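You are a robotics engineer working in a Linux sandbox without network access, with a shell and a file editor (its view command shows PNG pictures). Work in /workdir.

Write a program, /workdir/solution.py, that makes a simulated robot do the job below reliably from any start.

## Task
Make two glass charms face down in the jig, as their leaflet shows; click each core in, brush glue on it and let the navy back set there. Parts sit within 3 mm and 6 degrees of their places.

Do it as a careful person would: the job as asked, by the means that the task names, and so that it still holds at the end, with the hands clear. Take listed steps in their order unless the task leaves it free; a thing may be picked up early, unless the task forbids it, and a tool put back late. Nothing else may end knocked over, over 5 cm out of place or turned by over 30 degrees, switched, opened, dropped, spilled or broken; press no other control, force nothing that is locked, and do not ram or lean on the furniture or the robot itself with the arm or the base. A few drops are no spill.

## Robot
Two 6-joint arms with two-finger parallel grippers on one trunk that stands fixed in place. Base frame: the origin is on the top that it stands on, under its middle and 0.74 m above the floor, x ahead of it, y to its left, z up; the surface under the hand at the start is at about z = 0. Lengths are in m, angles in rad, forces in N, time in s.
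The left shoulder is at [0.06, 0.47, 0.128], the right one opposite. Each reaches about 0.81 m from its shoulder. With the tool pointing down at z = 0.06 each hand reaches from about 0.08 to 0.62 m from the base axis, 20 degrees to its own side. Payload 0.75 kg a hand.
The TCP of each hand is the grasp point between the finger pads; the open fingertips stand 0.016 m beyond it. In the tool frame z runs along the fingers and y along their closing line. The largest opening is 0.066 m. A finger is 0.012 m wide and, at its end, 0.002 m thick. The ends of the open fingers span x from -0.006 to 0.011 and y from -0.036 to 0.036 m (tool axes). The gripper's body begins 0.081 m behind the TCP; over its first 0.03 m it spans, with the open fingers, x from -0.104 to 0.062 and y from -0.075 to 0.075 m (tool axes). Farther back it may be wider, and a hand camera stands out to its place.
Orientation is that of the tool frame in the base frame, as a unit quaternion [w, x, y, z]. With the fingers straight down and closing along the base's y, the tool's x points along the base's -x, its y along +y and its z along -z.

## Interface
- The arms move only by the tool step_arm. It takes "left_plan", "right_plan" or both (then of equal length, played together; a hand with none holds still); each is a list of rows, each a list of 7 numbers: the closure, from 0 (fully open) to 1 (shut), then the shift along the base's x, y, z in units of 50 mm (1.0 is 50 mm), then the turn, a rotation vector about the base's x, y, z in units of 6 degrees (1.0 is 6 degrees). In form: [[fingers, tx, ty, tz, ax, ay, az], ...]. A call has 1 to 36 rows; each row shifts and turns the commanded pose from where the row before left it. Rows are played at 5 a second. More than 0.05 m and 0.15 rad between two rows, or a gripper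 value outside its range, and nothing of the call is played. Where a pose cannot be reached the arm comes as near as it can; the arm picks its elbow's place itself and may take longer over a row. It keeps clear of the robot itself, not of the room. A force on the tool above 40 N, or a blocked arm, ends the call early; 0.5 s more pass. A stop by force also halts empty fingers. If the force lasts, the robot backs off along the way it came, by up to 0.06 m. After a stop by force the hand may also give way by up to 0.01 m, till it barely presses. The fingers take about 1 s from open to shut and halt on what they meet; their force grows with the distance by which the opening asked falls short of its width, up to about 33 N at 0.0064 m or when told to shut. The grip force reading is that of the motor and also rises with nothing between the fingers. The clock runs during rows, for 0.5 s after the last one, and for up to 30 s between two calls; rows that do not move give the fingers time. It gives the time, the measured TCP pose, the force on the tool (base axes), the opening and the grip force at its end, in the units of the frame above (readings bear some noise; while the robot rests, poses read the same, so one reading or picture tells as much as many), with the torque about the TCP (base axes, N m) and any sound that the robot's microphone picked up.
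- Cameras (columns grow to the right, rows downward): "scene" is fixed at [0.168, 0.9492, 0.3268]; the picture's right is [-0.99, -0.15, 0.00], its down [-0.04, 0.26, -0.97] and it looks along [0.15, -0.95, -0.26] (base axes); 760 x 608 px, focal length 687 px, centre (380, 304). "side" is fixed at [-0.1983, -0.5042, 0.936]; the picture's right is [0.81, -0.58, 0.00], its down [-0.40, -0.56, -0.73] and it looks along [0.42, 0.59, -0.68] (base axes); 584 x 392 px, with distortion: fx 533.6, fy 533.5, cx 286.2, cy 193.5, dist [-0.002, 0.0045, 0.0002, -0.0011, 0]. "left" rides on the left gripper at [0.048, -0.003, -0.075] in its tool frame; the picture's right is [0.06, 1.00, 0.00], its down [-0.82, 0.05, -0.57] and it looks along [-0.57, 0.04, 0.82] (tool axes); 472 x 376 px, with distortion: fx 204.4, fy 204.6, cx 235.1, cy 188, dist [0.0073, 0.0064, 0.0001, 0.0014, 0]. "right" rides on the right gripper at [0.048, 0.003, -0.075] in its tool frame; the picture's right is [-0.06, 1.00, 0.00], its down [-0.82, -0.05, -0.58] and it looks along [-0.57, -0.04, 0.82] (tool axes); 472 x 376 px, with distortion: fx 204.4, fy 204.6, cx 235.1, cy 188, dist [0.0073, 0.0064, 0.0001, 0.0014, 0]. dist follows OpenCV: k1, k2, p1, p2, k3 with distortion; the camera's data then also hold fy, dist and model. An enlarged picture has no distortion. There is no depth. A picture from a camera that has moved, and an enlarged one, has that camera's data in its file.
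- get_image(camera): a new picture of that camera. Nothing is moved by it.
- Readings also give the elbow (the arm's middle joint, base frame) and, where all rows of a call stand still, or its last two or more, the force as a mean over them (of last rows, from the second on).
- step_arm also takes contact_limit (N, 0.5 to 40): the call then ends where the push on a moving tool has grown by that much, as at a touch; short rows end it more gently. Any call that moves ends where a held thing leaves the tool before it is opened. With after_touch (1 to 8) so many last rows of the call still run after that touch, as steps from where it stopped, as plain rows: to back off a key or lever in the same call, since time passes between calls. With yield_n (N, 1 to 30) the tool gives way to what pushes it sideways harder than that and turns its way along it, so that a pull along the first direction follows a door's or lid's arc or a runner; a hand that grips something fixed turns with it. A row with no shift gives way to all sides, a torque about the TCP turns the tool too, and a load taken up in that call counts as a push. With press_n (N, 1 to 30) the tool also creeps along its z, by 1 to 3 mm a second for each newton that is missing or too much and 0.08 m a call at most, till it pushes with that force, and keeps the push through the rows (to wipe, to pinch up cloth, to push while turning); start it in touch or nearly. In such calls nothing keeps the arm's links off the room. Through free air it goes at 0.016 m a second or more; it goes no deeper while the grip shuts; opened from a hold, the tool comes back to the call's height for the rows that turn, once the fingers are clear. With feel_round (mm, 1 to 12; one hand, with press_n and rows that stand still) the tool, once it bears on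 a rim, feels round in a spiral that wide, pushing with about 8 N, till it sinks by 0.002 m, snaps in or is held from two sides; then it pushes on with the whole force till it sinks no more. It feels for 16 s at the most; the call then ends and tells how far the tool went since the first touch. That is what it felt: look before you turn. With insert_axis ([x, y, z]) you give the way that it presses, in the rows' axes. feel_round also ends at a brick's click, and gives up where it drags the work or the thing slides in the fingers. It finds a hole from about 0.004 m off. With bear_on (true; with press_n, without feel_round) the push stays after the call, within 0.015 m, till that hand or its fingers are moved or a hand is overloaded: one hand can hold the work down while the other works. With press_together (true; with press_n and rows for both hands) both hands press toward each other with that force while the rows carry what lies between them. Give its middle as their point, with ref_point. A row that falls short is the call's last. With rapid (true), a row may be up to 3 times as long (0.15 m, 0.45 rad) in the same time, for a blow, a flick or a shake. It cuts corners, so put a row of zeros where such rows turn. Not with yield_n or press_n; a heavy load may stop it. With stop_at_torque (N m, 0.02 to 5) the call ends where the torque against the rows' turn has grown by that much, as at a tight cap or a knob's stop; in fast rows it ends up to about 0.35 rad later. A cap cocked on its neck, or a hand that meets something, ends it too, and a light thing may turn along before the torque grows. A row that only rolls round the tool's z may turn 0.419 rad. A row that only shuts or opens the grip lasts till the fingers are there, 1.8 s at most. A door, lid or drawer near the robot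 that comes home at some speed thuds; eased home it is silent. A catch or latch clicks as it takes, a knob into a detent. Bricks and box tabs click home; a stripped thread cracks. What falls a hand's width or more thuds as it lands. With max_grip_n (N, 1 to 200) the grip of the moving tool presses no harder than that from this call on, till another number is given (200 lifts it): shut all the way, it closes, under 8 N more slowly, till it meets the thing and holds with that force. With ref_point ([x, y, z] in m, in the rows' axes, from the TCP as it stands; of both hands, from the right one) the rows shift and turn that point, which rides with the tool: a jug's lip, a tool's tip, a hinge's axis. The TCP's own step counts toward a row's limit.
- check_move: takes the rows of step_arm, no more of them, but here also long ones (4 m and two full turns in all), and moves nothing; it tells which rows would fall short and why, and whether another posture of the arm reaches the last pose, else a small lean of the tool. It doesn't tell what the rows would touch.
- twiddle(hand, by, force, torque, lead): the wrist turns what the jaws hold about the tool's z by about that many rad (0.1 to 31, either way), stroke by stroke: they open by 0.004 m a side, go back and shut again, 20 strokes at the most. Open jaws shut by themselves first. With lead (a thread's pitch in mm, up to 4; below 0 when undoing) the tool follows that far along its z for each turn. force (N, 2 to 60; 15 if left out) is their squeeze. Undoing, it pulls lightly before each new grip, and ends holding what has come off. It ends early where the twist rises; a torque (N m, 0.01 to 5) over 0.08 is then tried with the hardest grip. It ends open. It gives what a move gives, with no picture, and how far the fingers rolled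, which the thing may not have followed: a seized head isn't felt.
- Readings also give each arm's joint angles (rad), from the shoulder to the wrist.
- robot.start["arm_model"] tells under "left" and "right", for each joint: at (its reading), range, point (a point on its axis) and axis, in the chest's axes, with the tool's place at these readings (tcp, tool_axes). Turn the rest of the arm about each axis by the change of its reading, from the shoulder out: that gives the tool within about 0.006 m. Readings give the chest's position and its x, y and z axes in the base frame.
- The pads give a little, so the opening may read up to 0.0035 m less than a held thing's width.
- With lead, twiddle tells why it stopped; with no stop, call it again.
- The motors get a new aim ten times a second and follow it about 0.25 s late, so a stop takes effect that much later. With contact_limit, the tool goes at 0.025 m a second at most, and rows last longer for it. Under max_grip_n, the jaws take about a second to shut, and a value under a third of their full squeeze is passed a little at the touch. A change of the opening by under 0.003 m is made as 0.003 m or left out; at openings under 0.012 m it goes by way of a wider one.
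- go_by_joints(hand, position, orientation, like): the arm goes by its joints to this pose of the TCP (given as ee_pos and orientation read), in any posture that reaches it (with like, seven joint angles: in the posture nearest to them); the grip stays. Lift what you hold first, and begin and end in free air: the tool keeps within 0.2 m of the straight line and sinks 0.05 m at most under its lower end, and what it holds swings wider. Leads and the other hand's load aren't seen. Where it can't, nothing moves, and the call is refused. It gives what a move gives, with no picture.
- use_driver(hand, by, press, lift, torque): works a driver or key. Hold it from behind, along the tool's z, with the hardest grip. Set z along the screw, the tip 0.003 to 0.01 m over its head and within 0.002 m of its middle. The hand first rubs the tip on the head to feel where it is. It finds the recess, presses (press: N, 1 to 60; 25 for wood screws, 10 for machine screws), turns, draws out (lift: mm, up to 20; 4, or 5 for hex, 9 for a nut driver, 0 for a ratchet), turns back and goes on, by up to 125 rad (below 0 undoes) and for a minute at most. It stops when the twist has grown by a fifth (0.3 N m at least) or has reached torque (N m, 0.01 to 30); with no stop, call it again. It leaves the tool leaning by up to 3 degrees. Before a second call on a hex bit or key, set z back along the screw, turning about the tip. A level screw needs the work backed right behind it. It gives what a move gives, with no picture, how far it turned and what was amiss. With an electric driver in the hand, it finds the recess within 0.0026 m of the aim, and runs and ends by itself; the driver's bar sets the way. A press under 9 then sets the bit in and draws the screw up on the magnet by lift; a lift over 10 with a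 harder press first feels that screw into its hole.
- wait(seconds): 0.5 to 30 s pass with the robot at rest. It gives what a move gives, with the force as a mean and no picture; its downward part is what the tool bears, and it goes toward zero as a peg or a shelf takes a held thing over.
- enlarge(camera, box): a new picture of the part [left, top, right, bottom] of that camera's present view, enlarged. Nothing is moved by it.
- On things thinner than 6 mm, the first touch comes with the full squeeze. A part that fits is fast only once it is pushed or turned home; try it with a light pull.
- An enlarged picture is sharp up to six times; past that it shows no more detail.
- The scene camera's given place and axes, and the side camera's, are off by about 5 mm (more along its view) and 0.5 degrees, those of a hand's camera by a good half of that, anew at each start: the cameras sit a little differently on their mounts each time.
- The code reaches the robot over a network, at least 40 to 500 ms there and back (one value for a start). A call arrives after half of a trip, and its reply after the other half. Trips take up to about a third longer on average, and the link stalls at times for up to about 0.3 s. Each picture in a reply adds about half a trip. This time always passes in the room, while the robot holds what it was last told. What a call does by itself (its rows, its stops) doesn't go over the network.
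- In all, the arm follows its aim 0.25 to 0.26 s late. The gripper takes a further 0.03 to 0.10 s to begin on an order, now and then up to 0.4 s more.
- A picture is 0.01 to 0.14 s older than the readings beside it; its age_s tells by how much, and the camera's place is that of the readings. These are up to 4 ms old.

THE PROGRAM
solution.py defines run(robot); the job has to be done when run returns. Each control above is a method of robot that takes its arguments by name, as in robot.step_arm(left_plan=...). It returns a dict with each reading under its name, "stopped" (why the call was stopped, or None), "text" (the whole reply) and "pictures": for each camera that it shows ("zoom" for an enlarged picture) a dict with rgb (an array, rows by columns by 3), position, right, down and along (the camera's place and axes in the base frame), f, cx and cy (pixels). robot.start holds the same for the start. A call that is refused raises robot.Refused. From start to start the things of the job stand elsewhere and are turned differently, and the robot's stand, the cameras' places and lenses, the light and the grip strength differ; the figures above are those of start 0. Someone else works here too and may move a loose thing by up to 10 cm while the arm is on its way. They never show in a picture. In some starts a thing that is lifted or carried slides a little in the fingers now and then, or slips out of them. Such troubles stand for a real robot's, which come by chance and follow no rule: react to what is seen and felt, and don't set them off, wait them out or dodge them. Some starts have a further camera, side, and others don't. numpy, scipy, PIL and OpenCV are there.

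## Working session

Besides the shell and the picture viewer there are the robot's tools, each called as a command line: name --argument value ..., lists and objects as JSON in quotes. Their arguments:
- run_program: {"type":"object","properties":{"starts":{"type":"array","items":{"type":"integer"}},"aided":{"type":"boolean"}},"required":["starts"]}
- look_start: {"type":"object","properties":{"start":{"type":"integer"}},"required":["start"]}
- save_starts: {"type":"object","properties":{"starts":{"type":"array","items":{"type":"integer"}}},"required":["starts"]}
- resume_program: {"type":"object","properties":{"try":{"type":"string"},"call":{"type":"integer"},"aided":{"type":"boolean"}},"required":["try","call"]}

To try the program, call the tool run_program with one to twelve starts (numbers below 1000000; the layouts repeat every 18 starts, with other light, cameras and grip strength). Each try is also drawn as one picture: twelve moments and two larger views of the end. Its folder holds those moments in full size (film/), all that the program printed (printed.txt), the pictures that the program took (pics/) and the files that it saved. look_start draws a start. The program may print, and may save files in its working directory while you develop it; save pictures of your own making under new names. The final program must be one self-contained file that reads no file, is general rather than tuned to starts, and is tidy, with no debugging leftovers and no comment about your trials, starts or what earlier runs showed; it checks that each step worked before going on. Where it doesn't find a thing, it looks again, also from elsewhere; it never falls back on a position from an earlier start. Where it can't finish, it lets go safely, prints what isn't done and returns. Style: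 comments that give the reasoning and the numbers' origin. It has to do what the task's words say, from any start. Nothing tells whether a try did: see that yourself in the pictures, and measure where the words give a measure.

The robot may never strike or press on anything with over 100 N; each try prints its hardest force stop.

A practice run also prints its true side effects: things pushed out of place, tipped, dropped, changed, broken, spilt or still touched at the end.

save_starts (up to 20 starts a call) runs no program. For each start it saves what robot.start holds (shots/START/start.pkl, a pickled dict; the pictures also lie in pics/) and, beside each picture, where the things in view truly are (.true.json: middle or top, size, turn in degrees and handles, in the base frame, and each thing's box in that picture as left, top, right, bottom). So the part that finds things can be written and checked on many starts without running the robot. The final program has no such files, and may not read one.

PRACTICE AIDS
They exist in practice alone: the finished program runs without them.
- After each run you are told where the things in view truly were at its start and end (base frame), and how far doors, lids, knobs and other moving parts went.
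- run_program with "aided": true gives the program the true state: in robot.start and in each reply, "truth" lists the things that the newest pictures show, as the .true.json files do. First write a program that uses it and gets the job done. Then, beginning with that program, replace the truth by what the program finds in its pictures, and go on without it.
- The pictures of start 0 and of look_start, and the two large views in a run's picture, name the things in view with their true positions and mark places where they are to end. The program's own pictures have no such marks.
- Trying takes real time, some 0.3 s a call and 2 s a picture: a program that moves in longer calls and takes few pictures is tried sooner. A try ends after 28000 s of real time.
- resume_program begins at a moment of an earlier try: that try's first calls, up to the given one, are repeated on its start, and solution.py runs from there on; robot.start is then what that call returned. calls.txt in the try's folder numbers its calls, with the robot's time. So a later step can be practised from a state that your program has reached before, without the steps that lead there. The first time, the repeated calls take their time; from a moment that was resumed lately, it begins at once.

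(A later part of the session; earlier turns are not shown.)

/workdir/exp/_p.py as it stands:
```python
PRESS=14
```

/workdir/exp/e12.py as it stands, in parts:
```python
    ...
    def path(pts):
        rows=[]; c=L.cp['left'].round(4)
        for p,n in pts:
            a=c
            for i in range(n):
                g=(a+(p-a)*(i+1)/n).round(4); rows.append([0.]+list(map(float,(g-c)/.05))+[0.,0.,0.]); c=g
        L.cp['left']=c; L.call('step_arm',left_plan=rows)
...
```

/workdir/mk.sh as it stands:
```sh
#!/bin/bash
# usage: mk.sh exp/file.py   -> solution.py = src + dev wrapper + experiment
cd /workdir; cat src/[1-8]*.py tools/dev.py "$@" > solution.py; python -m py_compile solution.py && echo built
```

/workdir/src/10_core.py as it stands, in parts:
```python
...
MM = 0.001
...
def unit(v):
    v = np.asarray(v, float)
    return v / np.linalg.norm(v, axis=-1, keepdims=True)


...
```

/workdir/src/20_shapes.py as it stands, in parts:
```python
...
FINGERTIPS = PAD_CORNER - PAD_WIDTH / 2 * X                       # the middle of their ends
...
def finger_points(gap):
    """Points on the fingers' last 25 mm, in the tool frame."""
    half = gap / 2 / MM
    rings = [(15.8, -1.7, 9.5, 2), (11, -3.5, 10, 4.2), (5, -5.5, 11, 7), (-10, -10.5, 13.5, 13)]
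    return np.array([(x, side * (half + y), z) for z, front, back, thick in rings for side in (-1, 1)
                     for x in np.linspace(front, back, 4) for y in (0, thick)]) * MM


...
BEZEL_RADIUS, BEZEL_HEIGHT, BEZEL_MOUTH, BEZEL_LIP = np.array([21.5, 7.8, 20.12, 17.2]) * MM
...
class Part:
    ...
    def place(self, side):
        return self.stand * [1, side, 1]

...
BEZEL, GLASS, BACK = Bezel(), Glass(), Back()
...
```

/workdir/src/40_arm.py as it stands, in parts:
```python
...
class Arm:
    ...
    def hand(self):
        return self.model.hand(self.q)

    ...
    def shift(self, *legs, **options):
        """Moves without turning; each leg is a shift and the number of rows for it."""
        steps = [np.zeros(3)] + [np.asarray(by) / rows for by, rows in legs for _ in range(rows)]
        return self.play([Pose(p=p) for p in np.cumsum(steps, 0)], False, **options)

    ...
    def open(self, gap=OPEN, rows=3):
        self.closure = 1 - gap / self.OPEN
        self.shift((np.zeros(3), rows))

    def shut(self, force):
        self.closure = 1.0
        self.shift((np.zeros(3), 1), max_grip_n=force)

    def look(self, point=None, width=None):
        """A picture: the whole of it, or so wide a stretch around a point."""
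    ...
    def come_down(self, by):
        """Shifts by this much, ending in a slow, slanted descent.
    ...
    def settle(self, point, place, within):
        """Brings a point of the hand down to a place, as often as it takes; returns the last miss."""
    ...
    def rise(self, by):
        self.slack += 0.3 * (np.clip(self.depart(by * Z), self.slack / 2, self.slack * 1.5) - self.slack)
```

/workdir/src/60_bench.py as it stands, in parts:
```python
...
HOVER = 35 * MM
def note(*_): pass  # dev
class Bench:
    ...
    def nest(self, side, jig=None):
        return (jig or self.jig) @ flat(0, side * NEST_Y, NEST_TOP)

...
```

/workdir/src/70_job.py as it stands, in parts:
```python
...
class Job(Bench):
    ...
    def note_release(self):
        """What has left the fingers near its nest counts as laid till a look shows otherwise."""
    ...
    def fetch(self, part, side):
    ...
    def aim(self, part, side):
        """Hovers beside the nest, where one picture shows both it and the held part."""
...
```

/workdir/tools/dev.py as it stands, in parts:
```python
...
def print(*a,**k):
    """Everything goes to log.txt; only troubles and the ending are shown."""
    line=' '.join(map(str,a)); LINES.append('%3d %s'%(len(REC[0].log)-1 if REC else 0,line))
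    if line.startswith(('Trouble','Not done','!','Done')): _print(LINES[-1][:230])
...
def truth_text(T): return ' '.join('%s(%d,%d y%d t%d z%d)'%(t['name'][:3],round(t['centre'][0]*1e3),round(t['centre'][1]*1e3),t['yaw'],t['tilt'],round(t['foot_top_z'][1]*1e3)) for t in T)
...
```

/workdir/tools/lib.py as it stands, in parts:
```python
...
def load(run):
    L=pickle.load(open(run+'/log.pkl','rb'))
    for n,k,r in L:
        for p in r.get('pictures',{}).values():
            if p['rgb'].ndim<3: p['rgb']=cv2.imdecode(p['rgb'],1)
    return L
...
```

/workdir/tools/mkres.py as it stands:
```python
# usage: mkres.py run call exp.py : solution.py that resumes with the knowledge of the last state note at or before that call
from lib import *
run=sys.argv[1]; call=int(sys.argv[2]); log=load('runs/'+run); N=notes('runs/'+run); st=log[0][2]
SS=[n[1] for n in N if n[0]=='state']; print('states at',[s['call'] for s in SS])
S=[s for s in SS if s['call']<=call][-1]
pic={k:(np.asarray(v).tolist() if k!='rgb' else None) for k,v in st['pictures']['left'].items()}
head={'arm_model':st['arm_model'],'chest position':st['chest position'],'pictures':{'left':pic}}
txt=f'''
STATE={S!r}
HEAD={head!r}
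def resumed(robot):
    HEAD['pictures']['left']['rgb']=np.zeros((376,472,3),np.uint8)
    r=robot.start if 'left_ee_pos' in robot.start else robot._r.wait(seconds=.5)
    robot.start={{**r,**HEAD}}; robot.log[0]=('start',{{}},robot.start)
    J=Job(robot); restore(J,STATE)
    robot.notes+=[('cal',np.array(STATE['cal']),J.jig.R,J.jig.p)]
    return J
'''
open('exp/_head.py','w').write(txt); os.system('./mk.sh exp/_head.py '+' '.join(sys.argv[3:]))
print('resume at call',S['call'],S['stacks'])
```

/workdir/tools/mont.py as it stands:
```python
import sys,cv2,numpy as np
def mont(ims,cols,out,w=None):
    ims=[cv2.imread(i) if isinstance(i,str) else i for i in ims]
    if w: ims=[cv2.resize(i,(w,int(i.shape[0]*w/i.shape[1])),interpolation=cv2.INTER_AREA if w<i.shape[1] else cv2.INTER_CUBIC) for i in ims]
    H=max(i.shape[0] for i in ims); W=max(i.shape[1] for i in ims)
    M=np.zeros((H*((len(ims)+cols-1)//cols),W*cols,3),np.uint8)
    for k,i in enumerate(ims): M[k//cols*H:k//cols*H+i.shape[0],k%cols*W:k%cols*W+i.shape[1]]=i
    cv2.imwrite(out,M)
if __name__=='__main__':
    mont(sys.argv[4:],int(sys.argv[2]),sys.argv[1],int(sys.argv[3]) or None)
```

```bash
cd /workdir && grep -l "TEST after" runs/*/printed.txt runs/*/log.txt 2>/dev/null; grep -h -A3 -B2 "TEST after" runs/*/printed.txt | cut -c1-260 | head -80; python - <<'E'
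import sys; sys.path.insert(0,'tools')
from lib import *
log=load('runs/064_start53')
for i in range(0,len(log)):
    n,k,r=log[i]
    print(i,n,r.get('time'),np.round(np.array(r.get('left_ee_pos',[0,0,0]))*1e3,1),r.get('left_contact_force'),r.get('left_finger_gap'),r.get('stopped'),r.get('heard'), r['text'].split('chest axes')[-1].split('\n')[1:] if 'text' in r else '')
E
```

```text
runs/027_start15/printed.txt
   miss [ 0.37  0.22 -0.6 ] over 2.2861377414950526 [ 0.5 -1.4  4.3]
   T [([0.288, 0.204, 0.028], -91.0, 0, [0.028, 0.029]), ([0.389, -0.02, 0.019], -100.0, 0, [0.018, 0.019])]
TEST after 37.90000000000009 gap 0.052 [-1.18  1.02  2.89] []
   T [([0.288, 0.204, 0.028], -91.0, 0, [0.028, 0.029]), ([0.389, -0.02, 0.019], -100.0, 0, [0.018, 0.019])]
   T [([0.284, 0.2, 0.026], -91.0, 0, [0.025, 0.028]), ([0.284, 0.12, 0.026], -90.0, 0, [0.025, 0.028])]
back -1 [-0.17  0.14  0.4 ] 1.0 yaw -60 lean 20
--
   miss [ 0.31 -0.34  0.27] over 5.546824394541095 [ 1.8 -2.1  4.2]
   T [([0.288, 0.204, 0.028], -91.0, 0, [0.028, 0.029]), ([0.289, 0.124, 0.028], -89.0, 0, [0.028, 0.029])]
TEST after 7.5 gap 0.042 [-0.67 -0.34  4.18] []
   T [([0.288, 0.204, 0.028], -91.0, 0, [0.028, 0.029]), ([0.286, 0.122, 0.028], -90.0, 0, [0.028, 0.029])]
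   T [([0.284, 0.2, 0.026], -91.0, 0, [0.025, 0.028]), ([0.284, 0.12, 0.026], -90.0, 0, [0.025, 0.028])]
0 start 931.9 [288.  202.4  56.4] [2.2, -1.1, 4.2] 0.0372 None None []
1 step_arm 933.6 [290.4 206.1  49.3] [0.0, -2.1, 5.3] 0.0372 None None []
2 step_arm 936.1 [291.6 204.3  43.7] [-3.4, 4.5, 13.9] 0.0372 None None []
3 step_arm 937.7 [291.4 204.3  43.7] [0.2, 10.2, 21.0] 0.037 None None []
4 step_arm 939.4 [291.3 204.2  43.8] [3.4, 13.8, 16.9] 0.0368 None None []
5 step_arm 941.1 [291.1 203.9  43.9] [6.3, 18.8, 16.6] 0.0368 None None []
6 step_arm 942.7 [290.9 203.5  44.4] [6.7, 23.2, 16.4] 0.0368 None None []
7 step_arm 945.2 [273.2 189.6  72.1] [0.6, 0.2, -6.4] 0.0372 None None []
8 step_arm 946.9 [273.6 189.2  73.9] [3.6, -3.0, -3.3] 0.066 None None []
9 step_arm 948.0 [285.8 200.1  80.6] [-1.5, 1.6, -6.4] 0.066 None None []
10 enlarge None [0. 0. 0.] None None None None []
```

View /workdir/runs/064_start53/film.png

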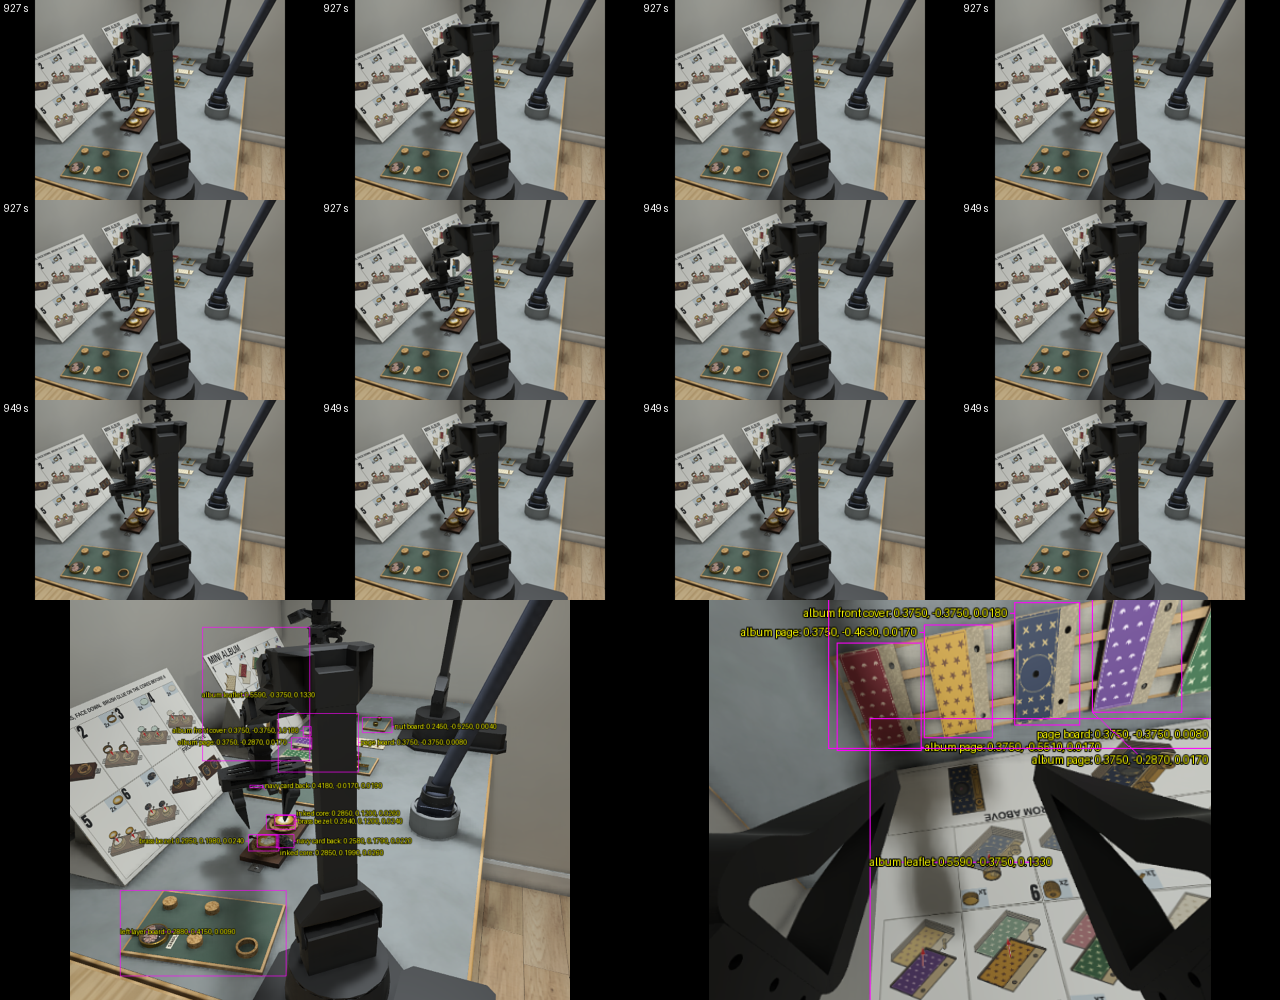

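```bash
cd /workdir && python - <<'E'
import sys; sys.path.insert(0,'tools')
from lib import *
log=load('runs/063_start53')
for i in range(0,len(log)):
    n,k,r=log[i]
    print(i,n,r.get('time'),np.round(np.array(r.get('left_ee_pos',[0,0,0]))*1e3,1),r.get('left_contact_force'),r.get('left_finger_gap'),r.get('stopped'),r.get('heard'))
E
cat runs/027_start15/printed.txt | cut -c1-250; cat runs/028_start15/printed.txt | cut -c1-250 | tail -30; grep -n "back" runs/06[02]_*/log.txt | grep -i "trouble" | head -20; grep -n "slide from" runs/0[3-6]*/log.txt | wc -l
```

```text
0 start 929.1 [287.1 202.8  57.7] [1.1, -0.1, 2.4] 0.024 stopped in row 6 (left hand): the held thing left the tool; the commanded pose is now the measured one None
1 step_arm 930.9 [292.5 205.4  53.6] [0.6, -1.5, 4.0] 0.018 None None
2 step_arm 933.4 [293.  205.7  45.1] [0.9, -1.4, 11.3] 0.018 None None
3 step_arm 935.0 [292.2 205.   45.2] [2.8, 3.0, 3.3] 0.018 None None
4 step_arm 936.6 [290.4 203.   45.3] [2.7, 6.5, 9.9] 0.018 None None
5 step_arm 938.3 [288.7 201.6  45. ] [2.3, 7.9, 7.9] 0.018 None None
6 step_arm 940.8 [283.  196.9  78.8] [0.5, 0.7, -7.3] 0.018 None None
7 step_arm 942.7 [283.2 196.8  80.9] [0.7, 0.4, -5.1] 0.0656 None None
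8 step_arm 943.8 [286.9 201.   84.6] [-3.1, 4.0, -4.7] 0.0656 None None
9 enlarge None [0. 0. 0.] None None None None
back 1 [-0.43  0.47  1.13] 1.0 yaw -45 lean 0
   pick miss [-0.26  0.39 -0.6 ] gap 0.0372
   rose [ 2.51 -0.89 37.26] [ 0.   27.7  13.07  0.    7.09  0.  ]
   bezel on nest [-0.71  0.31 -0.  ] 0.95
   jig [ 0.05 -0.04  0.25] 0.81 held moved [ 0.03 -0.03  0.9 ] [-0.04  2.36  0.  ] 0.48
   miss [ 0.37  0.22 -0.6 ] over 2.2861377414950526 [ 0.5 -1.4  4.3]
   T [([0.288, 0.204, 0.028], -91.0, 0, [0.028, 0.029]), ([0.389, -0.02, 0.019], -100.0, 0, [0.018, 0.019])]
TEST after 37.90000000000009 gap 0.052 [-1.18  1.02  2.89] []
   T [([0.288, 0.204, 0.028], -91.0, 0, [0.028, 0.029]), ([0.389, -0.02, 0.019], -100.0, 0, [0.018, 0.019])]
   T [([0.284, 0.2, 0.026], -91.0, 0, [0.025, 0.028]), ([0.284, 0.12, 0.026], -90.0, 0, [0.025, 0.028])]
back -1 [-0.17  0.14  0.4 ] 1.0 yaw -60 lean 20
   pick miss [-0.22 -0.15 -0.36] gap 0.0372
   rose [ 0.21 -0.82 31.66] [ 0.   32.35  9.75  0.    5.66  0.  ]
   bezel on nest [-0.45  0.25 -0.  ] 0.92
   jig [0.17 0.24 0.32] 0.94 held moved [-0.43  0.06 -0.35] [-0.3   3.03  0.  ] 0.27
   miss [ 0.31 -0.34  0.27] over 5.546824394541095 [ 1.8 -2.1  4.2]
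   T [([0.288, 0.204, 0.028], -91.0, 0, [0.028, 0.029]), ([0.289, 0.124, 0.028], -89.0, 0, [0.028, 0.029])]
TEST after 7.5 gap 0.042 [-0.67 -0.34  4.18] []
   T [([0.288, 0.204, 0.028], -91.0, 0, [0.028, 0.029]), ([0.286, 0.122, 0.028], -90.0, 0, [0.028, 0.029])]
   T [([0.284, 0.2, 0.026], -91.0, 0, [0.025, 0.028]), ([0.284, 0.12, 0.026], -90.0, 0, [0.025, 0.028])]
runs/060_start37/log.txt:123:418 Trouble: the left back isn't in the bezel.
runs/062_start53/log.txt:119:349 Trouble: the left back didn't lie right.
runs/062_start53/log.txt:129:362 Trouble: the left back didn't lie right.
runs/062_start53/log.txt:139:375 Trouble: the left back didn't lie right.
runs/062_start53/log.txt:149:388 Trouble: the left back didn't lie right.
runs/062_start53/log.txt:159:401 Trouble: the left back didn't lie right.
48
```

```bash
cd /workdir && cat > exp/glue0.py <<'E'
def experiment(robot):
    J=resumed(robot); arm=J.arm
    J.fetch(BACK,1); place=J.aim(BACK,1); middle=J.held[1].p
    under = -((finger_points(arm.gap) - middle) @ arm.hand.R[2]).min()
    d=unit(arm.hand.R[:,1]*[1,1,0])
    arm.settle(middle, place.p + 6.5*MM*d+(BEZEL_HEIGHT + 3 * MM + max(under, 0)) * Z, np.array([0.7, 0.7, 1]) * MM)
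    note('state',J); print('! held over',d,(arm.hand@middle-place.p)*1e3)
E
python tools/mkres.py 062_start53 316 exp/glue0.py
```

```text
built
states at [38, 38, 51, 66, 92, 113, 138, 160, 184, 205, 214, 238, 245, 280, 306, 316, 334, 349, 362, 375, 388, 401]
resume at call 316 {1: 4, -1: 4}
```

resume_program --try "062_start53" --call 316 --aided true

```text
start 53: the program ran to its end; ended at 929 s after 18 calls; force stops 0; side effects: none; picture: runs/065_start53/film.png
truly, at the start (base frame, m): brass bezel middle [0.403, 0.135, 0.004], turned -157.0 degrees; glass cabochon middle [0.208, 0.437, 0.018], turned -81.0 degrees; picture disc middle [0.298, 0.381, 0.019], turned -81.0 degrees; navy card back middle [0.369, 0.393, 0.019], turned -81.0 degrees; brass bezel middle [0.118, 0.194, 0.004], turned 43.0 degrees; glass cabochon middle [0.268, -0.091, 0.018], turned -88.0 degrees; picture disc middle [0.345, -0.018, 0.019], turned -88.0 degrees; navy card back middle [0.417, -0.016, 0.019], turned -88.0 degrees; inked core middle [0.287, 0.45, 0.02], turned -81.0 degrees; inked core middle [0.348, -0.088, 0.02], turned -88.0 degrees; album page middle [0.375, -0.463, 0.017], turned -90.0 degrees; album page middle [0.375, -0.551, 0.017], turned -90.0 degrees; album front cover middle [0.375, -0.375, 0.018], turned -90.0 degrees; album leaflet middle [0.559, -0.375, 0.133], turned -90.0 degrees; page board middle [0.375, -0.375, 0.008], turned -90.0 degrees; album page middle [0.375, -0.287, 0.017], turned -90.0 degrees
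truly, at the end (base frame, m): brass bezel middle [0.294, 0.12, 0.024], turned -91.0 degrees; glass cabochon middle [0.284, 0.2, 0.02], turned -86.0 degrees; picture disc middle [0.284, 0.2, 0.024], turned -92.0 degrees; navy card back middle [0.292, 0.208, 0.029], turned -91.0 degrees; brass bezel middle [0.294, 0.2, 0.024], turned -92.0 degrees; glass cabochon middle [0.285, 0.12, 0.02], turned -90.0 degrees; picture disc middle [0.284, 0.12, 0.024], turned -91.0 degrees; navy card back middle [0.418, -0.017, 0.019], turned -88.0 degrees; inked core middle [0.284, 0.2, 0.026], turned -92.0 degrees; inked core middle [0.285, 0.12, 0.026], turned -90.0 degrees; album page middle [0.375, -0.463, 0.017], turned -90.0 degrees; album page middle [0.375, -0.551, 0.017], turned -90.0 degrees; album front cover middle [0.375, -0.375, 0.018], turned -90.0 degrees; album leaflet middle [0.559, -0.375, 0.133], turned -90.0 degrees; left layer board middle [0.288, 0.415, 0.009], turned -81.0 degrees; page board middle [0.375, -0.375, 0.008], turned -90.0 degrees
 18 ! ^^^^^^^^^^^^^^^^^^^^^^^^^^^^^^^^^^^^^^^^^^^^^^
  File "solution.py", line 915, in play
    raise Dropped("the held thing has left the fingers")
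<run_path>.Dropped: the held thing has left the fingers
```

```bash
cd /workdir; cat runs/065_start53/log.txt | cut -c1-200 | head -30; cat runs/065_start53/calls.txt | tail -8; ls runs | tail -3; cat tools/drops.py
```

```text
  5 back 1 [-0.4  -0.1   0.58] 0.93 yaw -39 lean 0
  8    pick [-0.47  0.44  0.12]
 14    held [-0.05  0.12 -0.05] -0.0 1.0
 14    nest [0.08 0.16 0.33] 0.79 [-0.79  0.28] 0.99
 14   print 0.98
 14   tab -4
 17    held [ 0.45  0.24 -0.05] 0.2 1.0
 17    nest [-0.02  0.49  0.16] 0.79 [-0.83  0.25] 0.99
 17   print 0.98
 17   tab 0
 18 ! ^^^^^^^^^^^^^^^^^^^^^^^^^^^^^^^^^^^^^^^^^^^^^^
  File "solution.py", line 915, in play
    raise Dropped("the held thing has left the fingers")
<run_path>.Dropped: the held thing has left the fingers

Traceback (most recent call last):
  File "solution.py", line 2193, in run
    try: experiment(rec)
         ~~~~~~~~~~^^^^^
  File "solution.py", line 2241, in experiment
    arm.settle(middle, place.p + 6.5*MM*d+(BEZEL_HEIGHT + 3 * MM + max(under, 0)) * Z, np.array([0.7, 0.7, 1]) * MM)
    ~~~~~~~~~~^^^^^^^^^^^^^^^^^^^^^^^^^^^^^^^^^^^^^^^^^^^^^^^^^^^^^^^^^^^^^^^^^^^^^^^^^^^^^^^^^^^^^^^^^^^^^^^^^^^^^^
  File "solution.py", line 977, in settle
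    self.come_down(place + 7 * MM * Z - self.hand @ point)
    ~~~~~~~~~~~~~~^^^^^^^^^^^^^^^^^^^^^^^^^^^^^^^^^^^^^^^^
  File "solution.py", line 971, in come_down
    if not self.shift((by + run_up, 2), (last - run_up, 3), (-last, 12), (np.zeros(3), 3)):
           ~~~~~~~~~~^^^^^^^^^^^^^^^^^^^^^^^^^^^^^^^^^^^^^^^^^^^^^^^^^^^^^^^^^^^^^^^^^^^^^
  File "solution.py", line 925, in shift
    return self.play([Pose(p=p) for p in np.cumsum(steps, 0)], False, **options)
327 914.0 s step_arm
328 915.1 s step_arm
329 920.0 s step_arm
330 920.3 s enlarge
331 921.7 s step_arm
332 926.5 s step_arm
333 926.9 s enlarge
334 929.1 s step_arm
063_start53
064_start53
065_start53
from lib import *
# usage: drops.py runs... : each slip with the time since the grip, the move, the hand's place and how the part landed
held_time=0; lifts=0
for run in sys.argv[1:]:
    run=run.replace('runs/','')
    try: log,m,jig,V=setup(run)
    except Exception: continue
    H=lambda r:m.hand(m.chain.refined(read_pose(r,'left'),np.array(r['left_joint angles'])[m.chain.used]))
    grip=None; prev=None; L=open('runs/'+run+'/log.txt').read().split('\n')
    for i,(n,k,r) in enumerate(log):
        if 'left_ee_pos' not in r: continue
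        if 'max_grip_n' in k and r['left_finger_gap']>.01: grip=(i,r['time'],k['max_grip_n']); lifts+=1
        elif grip and 'left the tool' in (r.get('stopped') or ''):
            name=[l.split()[1:3] for l in L if l.split()[1:2] in(['bezel'],['glass'],['picture'],['core'],['back']) and l.split()[2] in('1','-1') and int(l.split()[0])<i][-1]
            key={'bezel':'brass','core':'inked','back':'navy'}.get(name[0],name[0]); p=H(r)@FINGERTIPS; out=''
            for n2,k2,r2 in log[i+1:i+30]:
                T=[t for t in r2.get('truth',[]) if t['name'].startswith(key) and r2.get('pictures') and np.linalg.norm((np.array(t['centre'])-p)[:2])<.16]
                if T: out=' '.join('(%d,%d z%d t%d)'%(*np.array(t['centre'])*1e3,t['tilt']) for t in T); break
            print(run[4:],i,*name,'F',grip[2],'after %.0f s'%(r['time']-grip[1]),r['stopped'][11:17],'of',len(k['left_plan']),'from',((H(prev)@FINGERTIPS)*1e3).round(),'to',(p*1e3).round(),'jig',(jig.p[:2]*1e3).round(),out)
            held_time+=r['time']-grip[1]; grip=None
        elif grip and k.get('left_plan') and k['left_plan'][0][0]<1: held_time+=r['time']-grip[1]; grip=None
        prev=r
print(lifts,round(held_time))
```

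```bash
cd /workdir && python tools/drops.py runs/060_* runs/062_* 2>&1 | cut -c1-220; grep -n "glued\|standing\|^... back" runs/062_start52/log.txt; python tools/mkres.py 062_start52 1000 exp/glue0.py
```

```text
start32 191 picture -1 F 4 after 2 s row 5  of 8 from [280. -13.  17.] to [280. -14.  32.] jig [282. 158.] (283,-11 z19 t0)
start34 188 picture 1 F 4 after 13 s row 4  of 20 from [306. 176.  62.] to [286. 204.  41.] jig [284. 160.] (309,176 z22 t29)
start37 243 core -1 F 4 after 5 s row 7  of 7 from [361. -78.  49.] to [302.  86.  91.] jig [284. 159.] (285,200 z26 t0) (329,35 z8 t20)
start37 414 back 1 F 4 after 5 s row 5  of 5 from [373. 313.  51.] to [308. 176.  81.] jig [284. 159.] (344,245 z1 t0)
start38 181 picture -1 F 4 after 4 s row 4  of 4 from [381.  35.  48.] to [346. 105.  76.] jig [330. 208.] (335,249 z24 t0) (374,67 z9 t0)
start40 165 picture 1 F 4 after 13 s row 8  of 20 from [360. 175.  61.] to [335. 201.  31.] jig [336. 160.] (335,202 z27 t8)
start41 184 picture 1 F 4 after 2 s row 5  of 8 from [292. 314.  18.] to [292. 314.  32.] jig [289. 156.] (288,317 z19 t0)
start41 200 picture 1 F 4 after 4 s row 3  of 5 from [291. 313.  53.] to [310. 243.  71.] jig [289. 156.] (295,287 z9 t0)
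start41 310 core 1 F 4 after 6 s row 7  of 7 from [309. 381.  55.] to [313. 173.  76.] jig [289. 156.] (331,173 z11 t30)
start42 86 bezel -1 F 12 after 3 s row 8  of 8 from [378. -67.   9.] to [377. -70.  49.] jig [289. 156.] (371,-68 z10 t16)
start50 165 picture 1 F 4 after 12 s row 4  of 20 from [301. 173.  61.] to [285. 200.  38.] jig [282. 158.] (297,187 z28 t0)
start51 177 picture -1 F 4 after 2 s row 5  of 8 from [328.   1.  17.] to [328.  -1.  32.] jig [291. 167.] (319,-9 z19 t0)
start51 194 picture -1 F 4 after 2 s row 5  of 8 from [326.  -1.  17.] to [326.  -2.  32.] jig [291. 167.] (300,-6 z15 t21)
start52 153 glass 1 F 4 after 28 s row 8  of 20 from [285. 199.  30.] to [284. 199.  32.] jig [285. 159.] (287,201 z23 t16)
start53 334 back 1 F 4 after 20 s row 6  of 20 from [329. 196.  63.] to [295. 205.  41.] jig [296. 165.] (289,205 z28 t0)
255 11858
104:323   standing 0.92 1
110:353   glued 0.31
116:380   glued 0.17
120:391   standing 0.89 2
121:396 back 1 [-0.36 -0.21  0.09] 0.94 yaw -62 lean 0
134:419 back -1 [ 0.29  1.   -0.42] 0.96 yaw -40 lean 15
built
states at [38, 38, 98, 134, 153, 173, 177, 203, 230, 254, 275, 284, 309, 318, 353, 380, 391, 415, 441, 445]
resume at call 445 {1: 5, -1: 5}
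```

```bash
cd /workdir && python tools/mkres.py 062_start52 391 exp/glue0.py
```

```text
built
states at [38, 38, 98, 134, 153, 173, 177, 203, 230, 254, 275, 284, 309, 318, 353, 380, 391, 415, 441, 445]
resume at call 391 {1: 4, -1: 4}
```

resume_program --try "062_start52" --call 391 --aided true

```text
start 52: the program ran to its end; ended at 1069 s after 20 calls; force stops 0; side effects: glass charm back is still touched; picture: runs/066_start52/film.png
truly, at the start (base frame, m): brass bezel middle [0.233, 0.377, 0.012], turned 33.0 degrees; glass cabochon middle [0.208, 0.458, 0.018], turned -102.0 degrees; picture disc middle [0.272, 0.373, 0.019], turned -102.0 degrees; navy card back middle [0.343, 0.359, 0.019], turned -102.0 degrees; brass bezel middle [0.392, 0.03, 0.009], turned -95.0 degrees; glass cabochon middle [0.25, -0.094, 0.018], turned -87.0 degrees; picture disc middle [0.327, -0.021, 0.019], turned -87.0 degrees; navy card back middle [0.399, -0.017, 0.019], turned -87.0 degrees; inked core middle [0.287, 0.442, 0.02], turned -102.0 degrees; inked core middle [0.33, -0.091, 0.02], turned -87.0 degrees; album page middle [0.375, -0.463, 0.017], turned -90.0 degrees; album page middle [0.375, -0.551, 0.017], turned -90.0 degrees; album front cover middle [0.375, -0.375, 0.018], turned -90.0 degrees; album leaflet middle [0.559, -0.375, 0.133], turned -90.0 degrees; page board middle [0.375, -0.375, 0.008], turned -90.0 degrees; sample charm middle [0.359, 0.427, 0.014], turned -102.0 degrees
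truly, at the end (base frame, m): brass bezel middle [0.295, 0.2, 0.024], turned -90.0 degrees; glass cabochon middle [0.286, 0.201, 0.02], turned -91.0 degrees; picture disc middle [0.286, 0.2, 0.024], turned -91.0 degrees; navy card back middle [0.291, 0.204, 0.034], turned -90.0 degrees; brass bezel middle [0.294, 0.12, 0.024], turned -91.0 degrees; glass cabochon middle [0.285, 0.121, 0.02], turned -88.0 degrees; picture disc middle [0.285, 0.121, 0.024], turned -91.0 degrees; navy card back middle [0.399, -0.016, 0.019], turned -87.0 degrees; inked core middle [0.286, 0.2, 0.026], turned -92.0 degrees; inked core middle [0.285, 0.12, 0.026], turned -90.0 degrees; album page middle [0.375, -0.463, 0.017], turned -90.0 degrees; album page middle [0.375, -0.551, 0.017], turned -90.0 degrees; album front cover middle [0.375, -0.375, 0.018], turned -90.0 degrees; left layer board middle [0.275, 0.409, 0.009], turned -102.0 degrees; album leaflet middle [0.559, -0.375, 0.133], turned -90.0 degrees; page board middle [0.375, -0.375, 0.008], turned -90.0 degrees
 20 ! held over [0.77 0.64 0.  ] [ 5.36  3.88 13.69]
```

```bash
cd /workdir && cat > exp/glue2.py <<'E'
def T(J,tag):
    J.arm.look(J.nest(1).p,.09); print('!',tag,round(J.arm.reply['time']-J.t0,1),round(J.arm.gap*1e3,1),J.arm.reply.get('heard'),truth_text([t for t in J.robot.log[-1][2]['truth'] if t['name'][:3] in('nav','ink') and abs(t['centre'][1]-.2)<.04 and abs(t['centre'][0]-.29)<.05]))
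def experiment(robot):
    J=resumed(robot); arm=J.arm; nest=J.nest(1)
    arm.open(62*MM,1); J.t0=arm.reply['time']; J.note_release()
    arm.come_down(nest.p+9*MM*Z-arm.hand@FINGERTIPS); arm.come_down(nest.p+7*MM*Z-arm.hand@FINGERTIPS); print('!',(arm.hand@FINGERTIPS-nest.p)*1e3)
    T(J,'laid')
    w=WAIT-(arm.reply['time']-J.t0)
    while w>.5: robot.wait(seconds=min(w,30)); w-=30
    for f in FORCES:
        arm.shut(f); arm.shift((np.zeros(3),3)); T(J,f)
        if arm.gap<44*MM: break
    arm.open(62*MM,1); T(J,'open'); arm.rise(HOVER)
E
echo 'WAIT=18;FORCES=[2,4,7,12,20,33]' > exp/_p.py; python tools/mkres.py 066_start52 1000 exp/_p.py exp/glue2.py; tail -2 runs/066_start52/calls.txt
```

```text
built
states at [20]
resume at call 20 {1: 4, -1: 4}
410 1064.7 s step_arm
411 1069.3 s step_arm
```

resume_program --try "066_start52" --call 411 --aided true

```text
start 52: the program ran to its end; ended at 1108 s after 26 calls; force stops 0; side effects: none; picture: runs/067_start52/film.png
truly, at the start (base frame, m): brass bezel middle [0.233, 0.377, 0.012], turned 33.0 degrees; glass cabochon middle [0.208, 0.458, 0.018], turned -102.0 degrees; picture disc middle [0.272, 0.373, 0.019], turned -102.0 degrees; navy card back middle [0.343, 0.359, 0.019], turned -102.0 degrees; brass bezel middle [0.392, 0.03, 0.009], turned -95.0 degrees; glass cabochon middle [0.25, -0.094, 0.018], turned -87.0 degrees; picture disc middle [0.327, -0.021, 0.019], turned -87.0 degrees; navy card back middle [0.399, -0.017, 0.019], turned -87.0 degrees; inked core middle [0.287, 0.442, 0.02], turned -102.0 degrees; inked core middle [0.33, -0.091, 0.02], turned -87.0 degrees; album page middle [0.375, -0.463, 0.017], turned -90.0 degrees; album page middle [0.375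, -0.551, 0.017], turned -90.0 degrees; album front cover middle [0.375, -0.375, 0.018], turned -90.0 degrees; album leaflet middle [0.559, -0.375, 0.133], turned -90.0 degrees; page board middle [0.375, -0.375, 0.008], turned -90.0 degrees; sample charm middle [0.359, 0.427, 0.014], turned -102.0 degrees
truly, at the end (base frame, m): brass bezel middle [0.294, 0.199, 0.024], turned -90.0 degrees; navy card back middle [0.29, 0.203, 0.028], turned -94.0 degrees; brass bezel middle [0.294, 0.12, 0.024], turned -91.0 degrees; navy card back middle [0.399, -0.016, 0.019], turned -87.0 degrees; inked core middle [0.285, 0.199, 0.026], turned -92.0 degrees; inked core middle [0.285, 0.12, 0.026], turned -90.0 degrees; album page middle [0.375, -0.463, 0.017], turned -90.0 degrees; album page middle [0.375, -0.551, 0.017], turned -90.0 degrees; album front cover middle [0.375, -0.375, 0.018], turned -90.0 degrees; album leaflet middle [0.559, -0.375, 0.133], turned -90.0 degrees; page board middle [0.375, -0.375, 0.008], turned -90.0 degrees; left layer board middle [0.275, 0.409, 0.009], turned -102.0 degrees; sample charm middle [0.359, 0.427, 0.014], turned -102.0 degrees; nut board middle [0.245, -0.525, 0.004], turned -90.0 degrees; album page middle [0.375, -0.287, 0.017], turned -90.0 degrees; right layer board middle [0.324, -0.055, 0.022], turned -87.0 degrees
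  3 ! [ 0.21 -0.1   6.32]
  4 ! laid 9.2 62.2 None nav(291,204 y-94 t0 z29) ink(286,200 y-92 t0 z28)
  8 ! 2 21.9 50.1 None nav(290,203 y-94 t0 z29) ink(285,199 y-92 t0 z28)
 11 ! 4 24.0 50.1 None nav(290,203 y-94 t0 z29) ink(285,199 y-92 t0 z28)
 14 ! 7 26.6 49.9 None nav(290,203 y-94 t0 z29) ink(285,199 y-92 t0 z28)
 17 ! 12 28.7 49.9 None nav(290,203 y-94 t0 z29) ink(285,199 y-92 t0 z28)
 20 ! 20 30.8 49.9 None nav(290,203 y-94 t0 z29) ink(285,199 y-92 t0 z28)
 23 ! 33 32.9 49.8 None nav(290,203 y-94 t0 z29) ink(285,199 y-92 t0 z28)
 25 ! open 34.8 61.8 None nav(290,203 y-94 t0 z29) ink(285,199 y-92 t0 z28)
```

```bash
cd /workdir && echo 'WAIT=14;FORCES=[12,33]' > exp/_p.py; python tools/mkres.py 066_start52 1000 exp/_p.py exp/glue2.py
```

```text
built
states at [20]
resume at call 20 {1: 4, -1: 4}
```

resume_program --try "066_start52" --call 411 --aided true

```text
start 52: the program ran to its end; ended at 1095 s after 14 calls; force stops 0; side effects: none; picture: runs/068_start52/film.png
truly, at the start (base frame, m): brass bezel middle [0.233, 0.377, 0.012], turned 33.0 degrees; glass cabochon middle [0.208, 0.458, 0.018], turned -102.0 degrees; picture disc middle [0.272, 0.373, 0.019], turned -102.0 degrees; navy card back middle [0.343, 0.359, 0.019], turned -102.0 degrees; brass bezel middle [0.392, 0.03, 0.009], turned -95.0 degrees; glass cabochon middle [0.25, -0.094, 0.018], turned -87.0 degrees; picture disc middle [0.327, -0.021, 0.019], turned -87.0 degrees; navy card back middle [0.399, -0.017, 0.019], turned -87.0 degrees; inked core middle [0.287, 0.442, 0.02], turned -102.0 degrees; inked core middle [0.33, -0.091, 0.02], turned -87.0 degrees; album page middle [0.375, -0.463, 0.017], turned -90.0 degrees; album page middle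 [0.375, -0.551, 0.017], turned -90.0 degrees; album front cover middle [0.375, -0.375, 0.018], turned -90.0 degrees; album leaflet middle [0.559, -0.375, 0.133], turned -90.0 degrees; page board middle [0.375, -0.375, 0.008], turned -90.0 degrees; sample charm middle [0.359, 0.427, 0.014], turned -102.0 degrees
truly, at the end (base frame, m): brass bezel middle [0.294, 0.199, 0.024], turned -90.0 degrees; navy card back middle [0.29, 0.203, 0.028], turned -94.0 degrees; brass bezel middle [0.294, 0.12, 0.024], turned -91.0 degrees; navy card back middle [0.399, -0.016, 0.019], turned -87.0 degrees; inked core middle [0.285, 0.199, 0.026], turned -92.0 degrees; inked core middle [0.285, 0.12, 0.026], turned -90.0 degrees; album page middle [0.375, -0.463, 0.017], turned -90.0 degrees; album page middle [0.375, -0.551, 0.017], turned -90.0 degrees; album front cover middle [0.375, -0.375, 0.018], turned -90.0 degrees; album leaflet middle [0.559, -0.375, 0.133], turned -90.0 degrees; page board middle [0.375, -0.375, 0.008], turned -90.0 degrees; left layer board middle [0.275, 0.409, 0.009], turned -102.0 degrees; sample charm middle [0.359, 0.427, 0.014], turned -102.0 degrees; nut board middle [0.245, -0.525, 0.004], turned -90.0 degrees; album page middle [0.375, -0.287, 0.017], turned -90.0 degrees; right layer board middle [0.324, -0.055, 0.022], turned -87.0 degrees
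  3 ! [0.01 0.4  6.12]
  4 ! laid 9.2 62.2 None nav(291,204 y-94 t0 z29) ink(286,200 y-92 t0 z28)
  8 ! 12 17.9 49.8 None nav(290,203 y-94 t0 z29) ink(285,199 y-92 t0 z28)
 11 ! 33 20.0 49.6 None nav(290,203 y-94 t0 z29) ink(285,199 y-92 t0 z28)
 13 ! open 21.9 61.8 None nav(290,203 y-94 t0 z29) ink(285,199 y-92 t0 z28)
```

```bash
cd /workdir && cat > exp/glue3.py <<'E'
def T(J,tag):
    J.arm.look(J.nest(1).p,.09); print('!',tag,round(J.arm.reply['time']-J.t0,1),round(J.arm.gap*1e3,1),((J.arm.hand@FINGERTIPS-J.nest(1).p)*1e3).round(1),truth_text([t for t in J.robot.log[-1][2]['truth'] if t['name'][:3] in('nav','ink') and abs(t['centre'][1]-.2)<.04 and abs(t['centre'][0]-.29)<.05]))
def experiment(robot):
    J=resumed(robot); arm=J.arm; nest=J.nest(1)
    arm.open(62*MM,1); J.t0=arm.reply['time']; J.note_release()
    arm.come_down(nest.p+7.5*MM*Z-arm.hand@FINGERTIPS)
    for t,g in PLAN:
        w=t-(arm.reply['time']-J.t0)
        if w>.5: robot.wait(seconds=w)
        arm.open(g*MM,1); T(J,g)
    arm.open(62*MM,1); T(J,'open'); arm.rise(HOVER)
E
echo 'PLAN=[(5,48),(11,45),(18,41)]' > exp/_p.py; python tools/mkres.py 066_start52 1000 exp/_p.py exp/glue3.py
```

```text
built
states at [20]
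resume at call 20 {1: 4, -1: 4}
```

resume_program --try "066_start52" --call 411 --aided true

```text
start 52: the program ran to its end; ended at 1099 s after 13 calls; force stops 0; side effects: none; picture: runs/069_start52/film.png
truly, at the start (base frame, m): brass bezel middle [0.233, 0.377, 0.012], turned 33.0 degrees; glass cabochon middle [0.208, 0.458, 0.018], turned -102.0 degrees; picture disc middle [0.272, 0.373, 0.019], turned -102.0 degrees; navy card back middle [0.343, 0.359, 0.019], turned -102.0 degrees; brass bezel middle [0.392, 0.03, 0.009], turned -95.0 degrees; glass cabochon middle [0.25, -0.094, 0.018], turned -87.0 degrees; picture disc middle [0.327, -0.021, 0.019], turned -87.0 degrees; navy card back middle [0.399, -0.017, 0.019], turned -87.0 degrees; inked core middle [0.287, 0.442, 0.02], turned -102.0 degrees; inked core middle [0.33, -0.091, 0.02], turned -87.0 degrees; album page middle [0.375, -0.463, 0.017], turned -90.0 degrees; album page middle [0.375, -0.551, 0.017], turned -90.0 degrees; album front cover middle [0.375, -0.375, 0.018], turned -90.0 degrees; album leaflet middle [0.559, -0.375, 0.133], turned -90.0 degrees; page board middle [0.375, -0.375, 0.008], turned -90.0 degrees; sample charm middle [0.359, 0.427, 0.014], turned -102.0 degrees
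truly, at the end (base frame, m): brass bezel middle [0.294, 0.2, 0.024], turned -90.0 degrees; navy card back middle [0.29, 0.204, 0.028], turned -94.0 degrees; brass bezel middle [0.294, 0.12, 0.024], turned -91.0 degrees; navy card back middle [0.399, -0.016, 0.019], turned -87.0 degrees; inked core middle [0.284, 0.2, 0.026], turned -92.0 degrees; inked core middle [0.285, 0.12, 0.026], turned -90.0 degrees; album page middle [0.375, -0.463, 0.017], turned -90.0 degrees; album page middle [0.375, -0.551, 0.017], turned -90.0 degrees; album front cover middle [0.375, -0.375, 0.018], turned -90.0 degrees; album leaflet middle [0.559, -0.375, 0.133], turned -90.0 degrees; page board middle [0.375, -0.375, 0.008], turned -90.0 degrees; left layer board middle [0.275, 0.409, 0.009], turned -102.0 degrees; sample charm middle [0.359, 0.427, 0.014], turned -102.0 degrees; nut board middle [0.245, -0.525, 0.004], turned -90.0 degrees; album page middle [0.375, -0.287, 0.017], turned -90.0 degrees; right layer board middle [0.324, -0.055, 0.022], turned -87.0 degrees
  4 ! 48 6.4 47.5 [0.2 1.  7.3] nav(290,203 y-95 t1 z30) ink(285,199 y-93 t1 z29)
  7 ! 45 12.5 46.1 [-0.   2.   6.3] nav(290,204 y-94 t0 z29) ink(284,200 y-92 t0 z28)
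 10 ! 41 24.3 46.4 [0.  2.3 5.8] nav(290,204 y-94 t0 z29) ink(284,200 y-92 t0 z28)
 12 ! open 25.8 62.4 [0.2 2.4 5.8] nav(290,204 y-94 t0 z29) ink(284,200 y-92 t0 z28)
```

```bash
cd /workdir && cat > exp/glue4.py <<'E'
def T(J,tag):
    J.arm.look(J.nest(1).p,.09); print('!',tag,round(J.arm.reply['time']-J.t0,1),round(J.arm.gap*1e3,1),((J.arm.hand@FINGERTIPS-J.nest(1).p)*1e3).round(1),truth_text([t for t in J.robot.log[-1][2]['truth'] if t['name'][:3] in('nav','ink') and abs(t['centre'][1]-.2)<.04 and abs(t['centre'][0]-.29)<.05]))
def experiment(robot):
    J=resumed(robot); arm=J.arm; nest=J.nest(1)
    J.t0=arm.reply['time']; J.note_release(); arm.closure=1-58/66
    by=nest.p+6.5*MM*Z-arm.hand@FINGERTIPS
    arm.shift((np.zeros(3),2),(by*[1.3,1.3,0],2),(by*[0,0,1.2],2)); T(J,'down')
    arm.shut(12); T(J,'shut')
    arm.open(62*MM,1); T(J,'open'); arm.rise(HOVER)
E
python tools/mkres.py 066_start52 1000 exp/glue4.py; git log 2>/dev/null | head -3; grep -n "def set_disc" -A25 runs/027_start15/solution.py | head -60; grep -n "def experiment" -A14 runs/027_start15/solution.py
```

```text
built
states at [20]
resume at call 20 {1: 4, -1: 4}
1183:    def set_disc(self, side, kind, off=0):
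1184-        arm, board = self.arm, self.boards[side]
1185-        guess = board @ Pose(p=kind.place(side))
1186-        place = self.nest(side).shifted((BEZEL_HEIGHT + 3 * MM + kind.rim / 2) * Z)
1187-        away = place.p - arm.chain.points[0]
1188-        radial = (np.arctan2(away[1], away[0]) - place.yaw) / DEG
1189-        options = [(abs(lean) / 5 + abs(yaw - radial) / 40 + 3 * (abs(abs(yaw) - 90) < 25),
1190-                    Grasp(yaw * DEG, lean * DEG, -kind.rim / 2, 2 * MM, 52 * MM))
1191-                   for lean in range(-20, 41, 5) for yaw in range(-180, 180, 15)]
1192-        grasp = self.choose([g for _, g in sorted(options, key=lambda o: o[0])], guess, place, 2 * DISC_RADIUS)
1193-        if grasp is None:
1194-            raise Trouble("no grasp")
1195-        self.hover((guess @ grasp.tool).shifted(HOVER * Z))
1196-        fit = Fit([arm.look(guess.p, 0.08)], kind.outline, guess, spread(4, 0.7, 0.5))
1197-        note('fits', fit)
1198-        print(kind.name, side, (fit.pose.p - guess.p) * 1e3, round(fit.support, 2), 'yaw', round(np.arctan2(-grasp.tool.R[0, 1], grasp.tool.R[1, 1]) / DEG), 'lean', round(180 - grasp.tool.slant / DEG))
1199-        held = self.pick(fit.pose, grasp, 4, 2 * DISC_RADIUS)
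1200-        bezel, held = self.aim(side, held, kind.outline)
1201-        over = (arm.hand.R @ (held.p - PAD_CORNER))[2]
1202-        miss = arm.settle(held.p, off * arm.hand.R[:, 1] + bezel.p + (BEZEL_HEIGHT + 1 * MM + over) * Z, np.array([0.45, 0.45, 0.8]) * MM)
1203-        print('   miss', miss * 1e3, 'over', over * 1e3, arm.force)
1204-        if off: return
1205-        arm.open(46 * MM, 1)
1206-        arm.rise(HOVER)
1207-        self.stacks[side].append(kind)
1208-        self.check(side, kind)
1330:def experiment(robot):
1331-    J=resumed(robot,4,0); arm=J.arm; arm.open()
1332-    shear(J,1,30); shear(J,-1,0)
```

resume_program --try "066_start52" --call 411 --aided true

```text
start 52: the program ran to its end; ended at 1078 s after 7 calls; force stops 0; side effects: none; picture: runs/070_start52/film.png
truly, at the start (base frame, m): brass bezel middle [0.233, 0.377, 0.012], turned 33.0 degrees; glass cabochon middle [0.208, 0.458, 0.018], turned -102.0 degrees; picture disc middle [0.272, 0.373, 0.019], turned -102.0 degrees; navy card back middle [0.343, 0.359, 0.019], turned -102.0 degrees; brass bezel middle [0.392, 0.03, 0.009], turned -95.0 degrees; glass cabochon middle [0.25, -0.094, 0.018], turned -87.0 degrees; picture disc middle [0.327, -0.021, 0.019], turned -87.0 degrees; navy card back middle [0.399, -0.017, 0.019], turned -87.0 degrees; inked core middle [0.287, 0.442, 0.02], turned -102.0 degrees; inked core middle [0.33, -0.091, 0.02], turned -87.0 degrees; album page middle [0.375, -0.463, 0.017], turned -90.0 degrees; album page middle [0.375, -0.551, 0.017], turned -90.0 degrees; album front cover middle [0.375, -0.375, 0.018], turned -90.0 degrees; album leaflet middle [0.559, -0.375, 0.133], turned -90.0 degrees; page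 board middle [0.375, -0.375, 0.008], turned -90.0 degrees; sample charm middle [0.359, 0.427, 0.014], turned -102.0 degrees
truly, at the end (base frame, m): brass bezel middle [0.294, 0.2, 0.024], turned -90.0 degrees; navy card back middle [0.29, 0.204, 0.028], turned -94.0 degrees; brass bezel middle [0.294, 0.12, 0.024], turned -91.0 degrees; navy card back middle [0.399, -0.016, 0.019], turned -87.0 degrees; inked core middle [0.284, 0.2, 0.026], turned -92.0 degrees; inked core middle [0.285, 0.12, 0.026], turned -90.0 degrees; album page middle [0.375, -0.463, 0.017], turned -90.0 degrees; album page middle [0.375, -0.551, 0.017], turned -90.0 degrees; album front cover middle [0.375, -0.375, 0.018], turned -90.0 degrees; album leaflet middle [0.559, -0.375, 0.133], turned -90.0 degrees; page board middle [0.375, -0.375, 0.008], turned -90.0 degrees; left layer board middle [0.275, 0.409, 0.009], turned -102.0 degrees; sample charm middle [0.359, 0.427, 0.014], turned -102.0 degrees; nut board middle [0.245, -0.525, 0.004], turned -90.0 degrees; album page middle [0.375, -0.287, 0.017], turned -90.0 degrees; right layer board middle [0.324, -0.055, 0.022], turned -87.0 degrees
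  2 ! down 2.4 58.2 [-2.3 -1.8  6.2] nav(291,204 y-94 t0 z29) ink(286,200 y-92 t0 z28)
  4 ! shut 4.6 50.1 [-0.8  0.5  4.5] nav(290,203 y-94 t0 z29) ink(284,200 y-92 t0 z28)
  6 ! open 6.1 62.1 [-0.7  0.7  4.6] nav(290,204 y-94 t0 z29) ink(284,200 y-92 t0 z28)
```

```bash
cd /workdir && sed -e 's/BACK,1/BACK,-1/g' exp/glue0.py > exp/glue0r.py && python tools/mkres.py 062_start52 415 exp/glue0r.py; sed -n '353p;380p;391p;410p;415p;436p;441p' runs/062_start52/calls.txt; cat runs/027_start15/calls.txt | awk '{print $1,$2}' | tr '\n' ';' | cut -c1-100; wc -l runs/02[5-8]*/calls.txt; grep -n "def experiment" -A6 runs/02[568]_start15/solution.py | cut -c1-220
```

```text
built
states at [38, 38, 98, 134, 153, 173, 177, 203, 230, 254, 275, 284, 309, 318, 353, 380, 391, 415, 441, 445]
resume at call 415 {1: 5, -1: 4}
353 892.4 s enlarge
380 981.5 s enlarge
391 1009.5 s enlarge
410 1064.7 s step_arm
415 1071.2 s enlarge
436 1138.7 s step_arm
441 1145.0 s enlarge
1 0.9;2 4.6;3 5.0;4 6.8;5 7.2;6 9.8;7 10.2;8 12.3;9 12.6;10 14.4;11 14.8;12 17.6;13 17.9;14 23.9;15 
  366 runs/025_start15/calls.txt
  333 runs/026_start15/calls.txt
  366 runs/027_start15/calls.txt
  280 runs/028_start15/calls.txt
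 1345 total
runs/025_start15/solution.py:1328:def experiment(robot):
runs/025_start15/solution.py-1329-    J=resumed(robot,4,.25); arm=J.arm; arm.open()
runs/025_start15/solution.py-1330-    J.set_disc(1,BACK); print('placed',arm.reply['time'],len(robot.log)-1); tell('navy'); drag(J,1)
runs/025_start15/solution.py-1331-    J.set_disc(-1,BACK); print('placed',arm.reply['time'],len(robot.log)-1); tell('navy'); robot.wait(seconds=30); robot.wait(seconds=30); drag(J,-1); drag(J,1)
--
runs/026_start15/solution.py:1335:def experiment(robot):
runs/026_start15/solution.py-1336-    J=resumed(robot,4,0); arm=J.arm; arm.open()
runs/026_start15/solution.py-1337-    J.stacks[1].append(BACK); print('now',arm.reply['time']); shear(J,1)
--
runs/028_start15/solution.py:1312:def experiment(robot):
runs/028_start15/solution.py-1313-    J=Job(robot); arm=J.arm; arm.open(); rng=np.random.default_rng(0); out=[]
runs/028_start15/solution.py-1314-    for p,yaw,lean in(((.3,.2,.1),-.8,0),((.3,.11,.1),0,0),((.25,-.07,.1),-1.1,.25)):
runs/028_start15/solution.py-1315-        J.hover(Pose(pointing(yaw,lean),p)); sideways = unit(np.cross(Z, arm.hand.p - arm.chain.points[0]))
runs/028_start15/solution.py-1316-        for name,up,side,legs in(('slow',20,7,lambda b,r,l:((b+r,2),(l-r,3),(-l,12))),('fast',20,7,lambda b,r,l:((b+r,2),(-r,4))),('mid',20,7,lambda b,r,l:((b+r,2),(l-r,3),(-l,4)))):
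runs/028_start15/solution.py-1317-            for k in range(5):
runs/028_start15/solution.py-1318-                r=(up*Z+side*sideways)*MM; by=rng.normal(size=3)*.7*MM; arm.shift(*legs(by,r,3*MM*unit(r))); tr=[(arm.reply['time'],arm.hand.p)]
```

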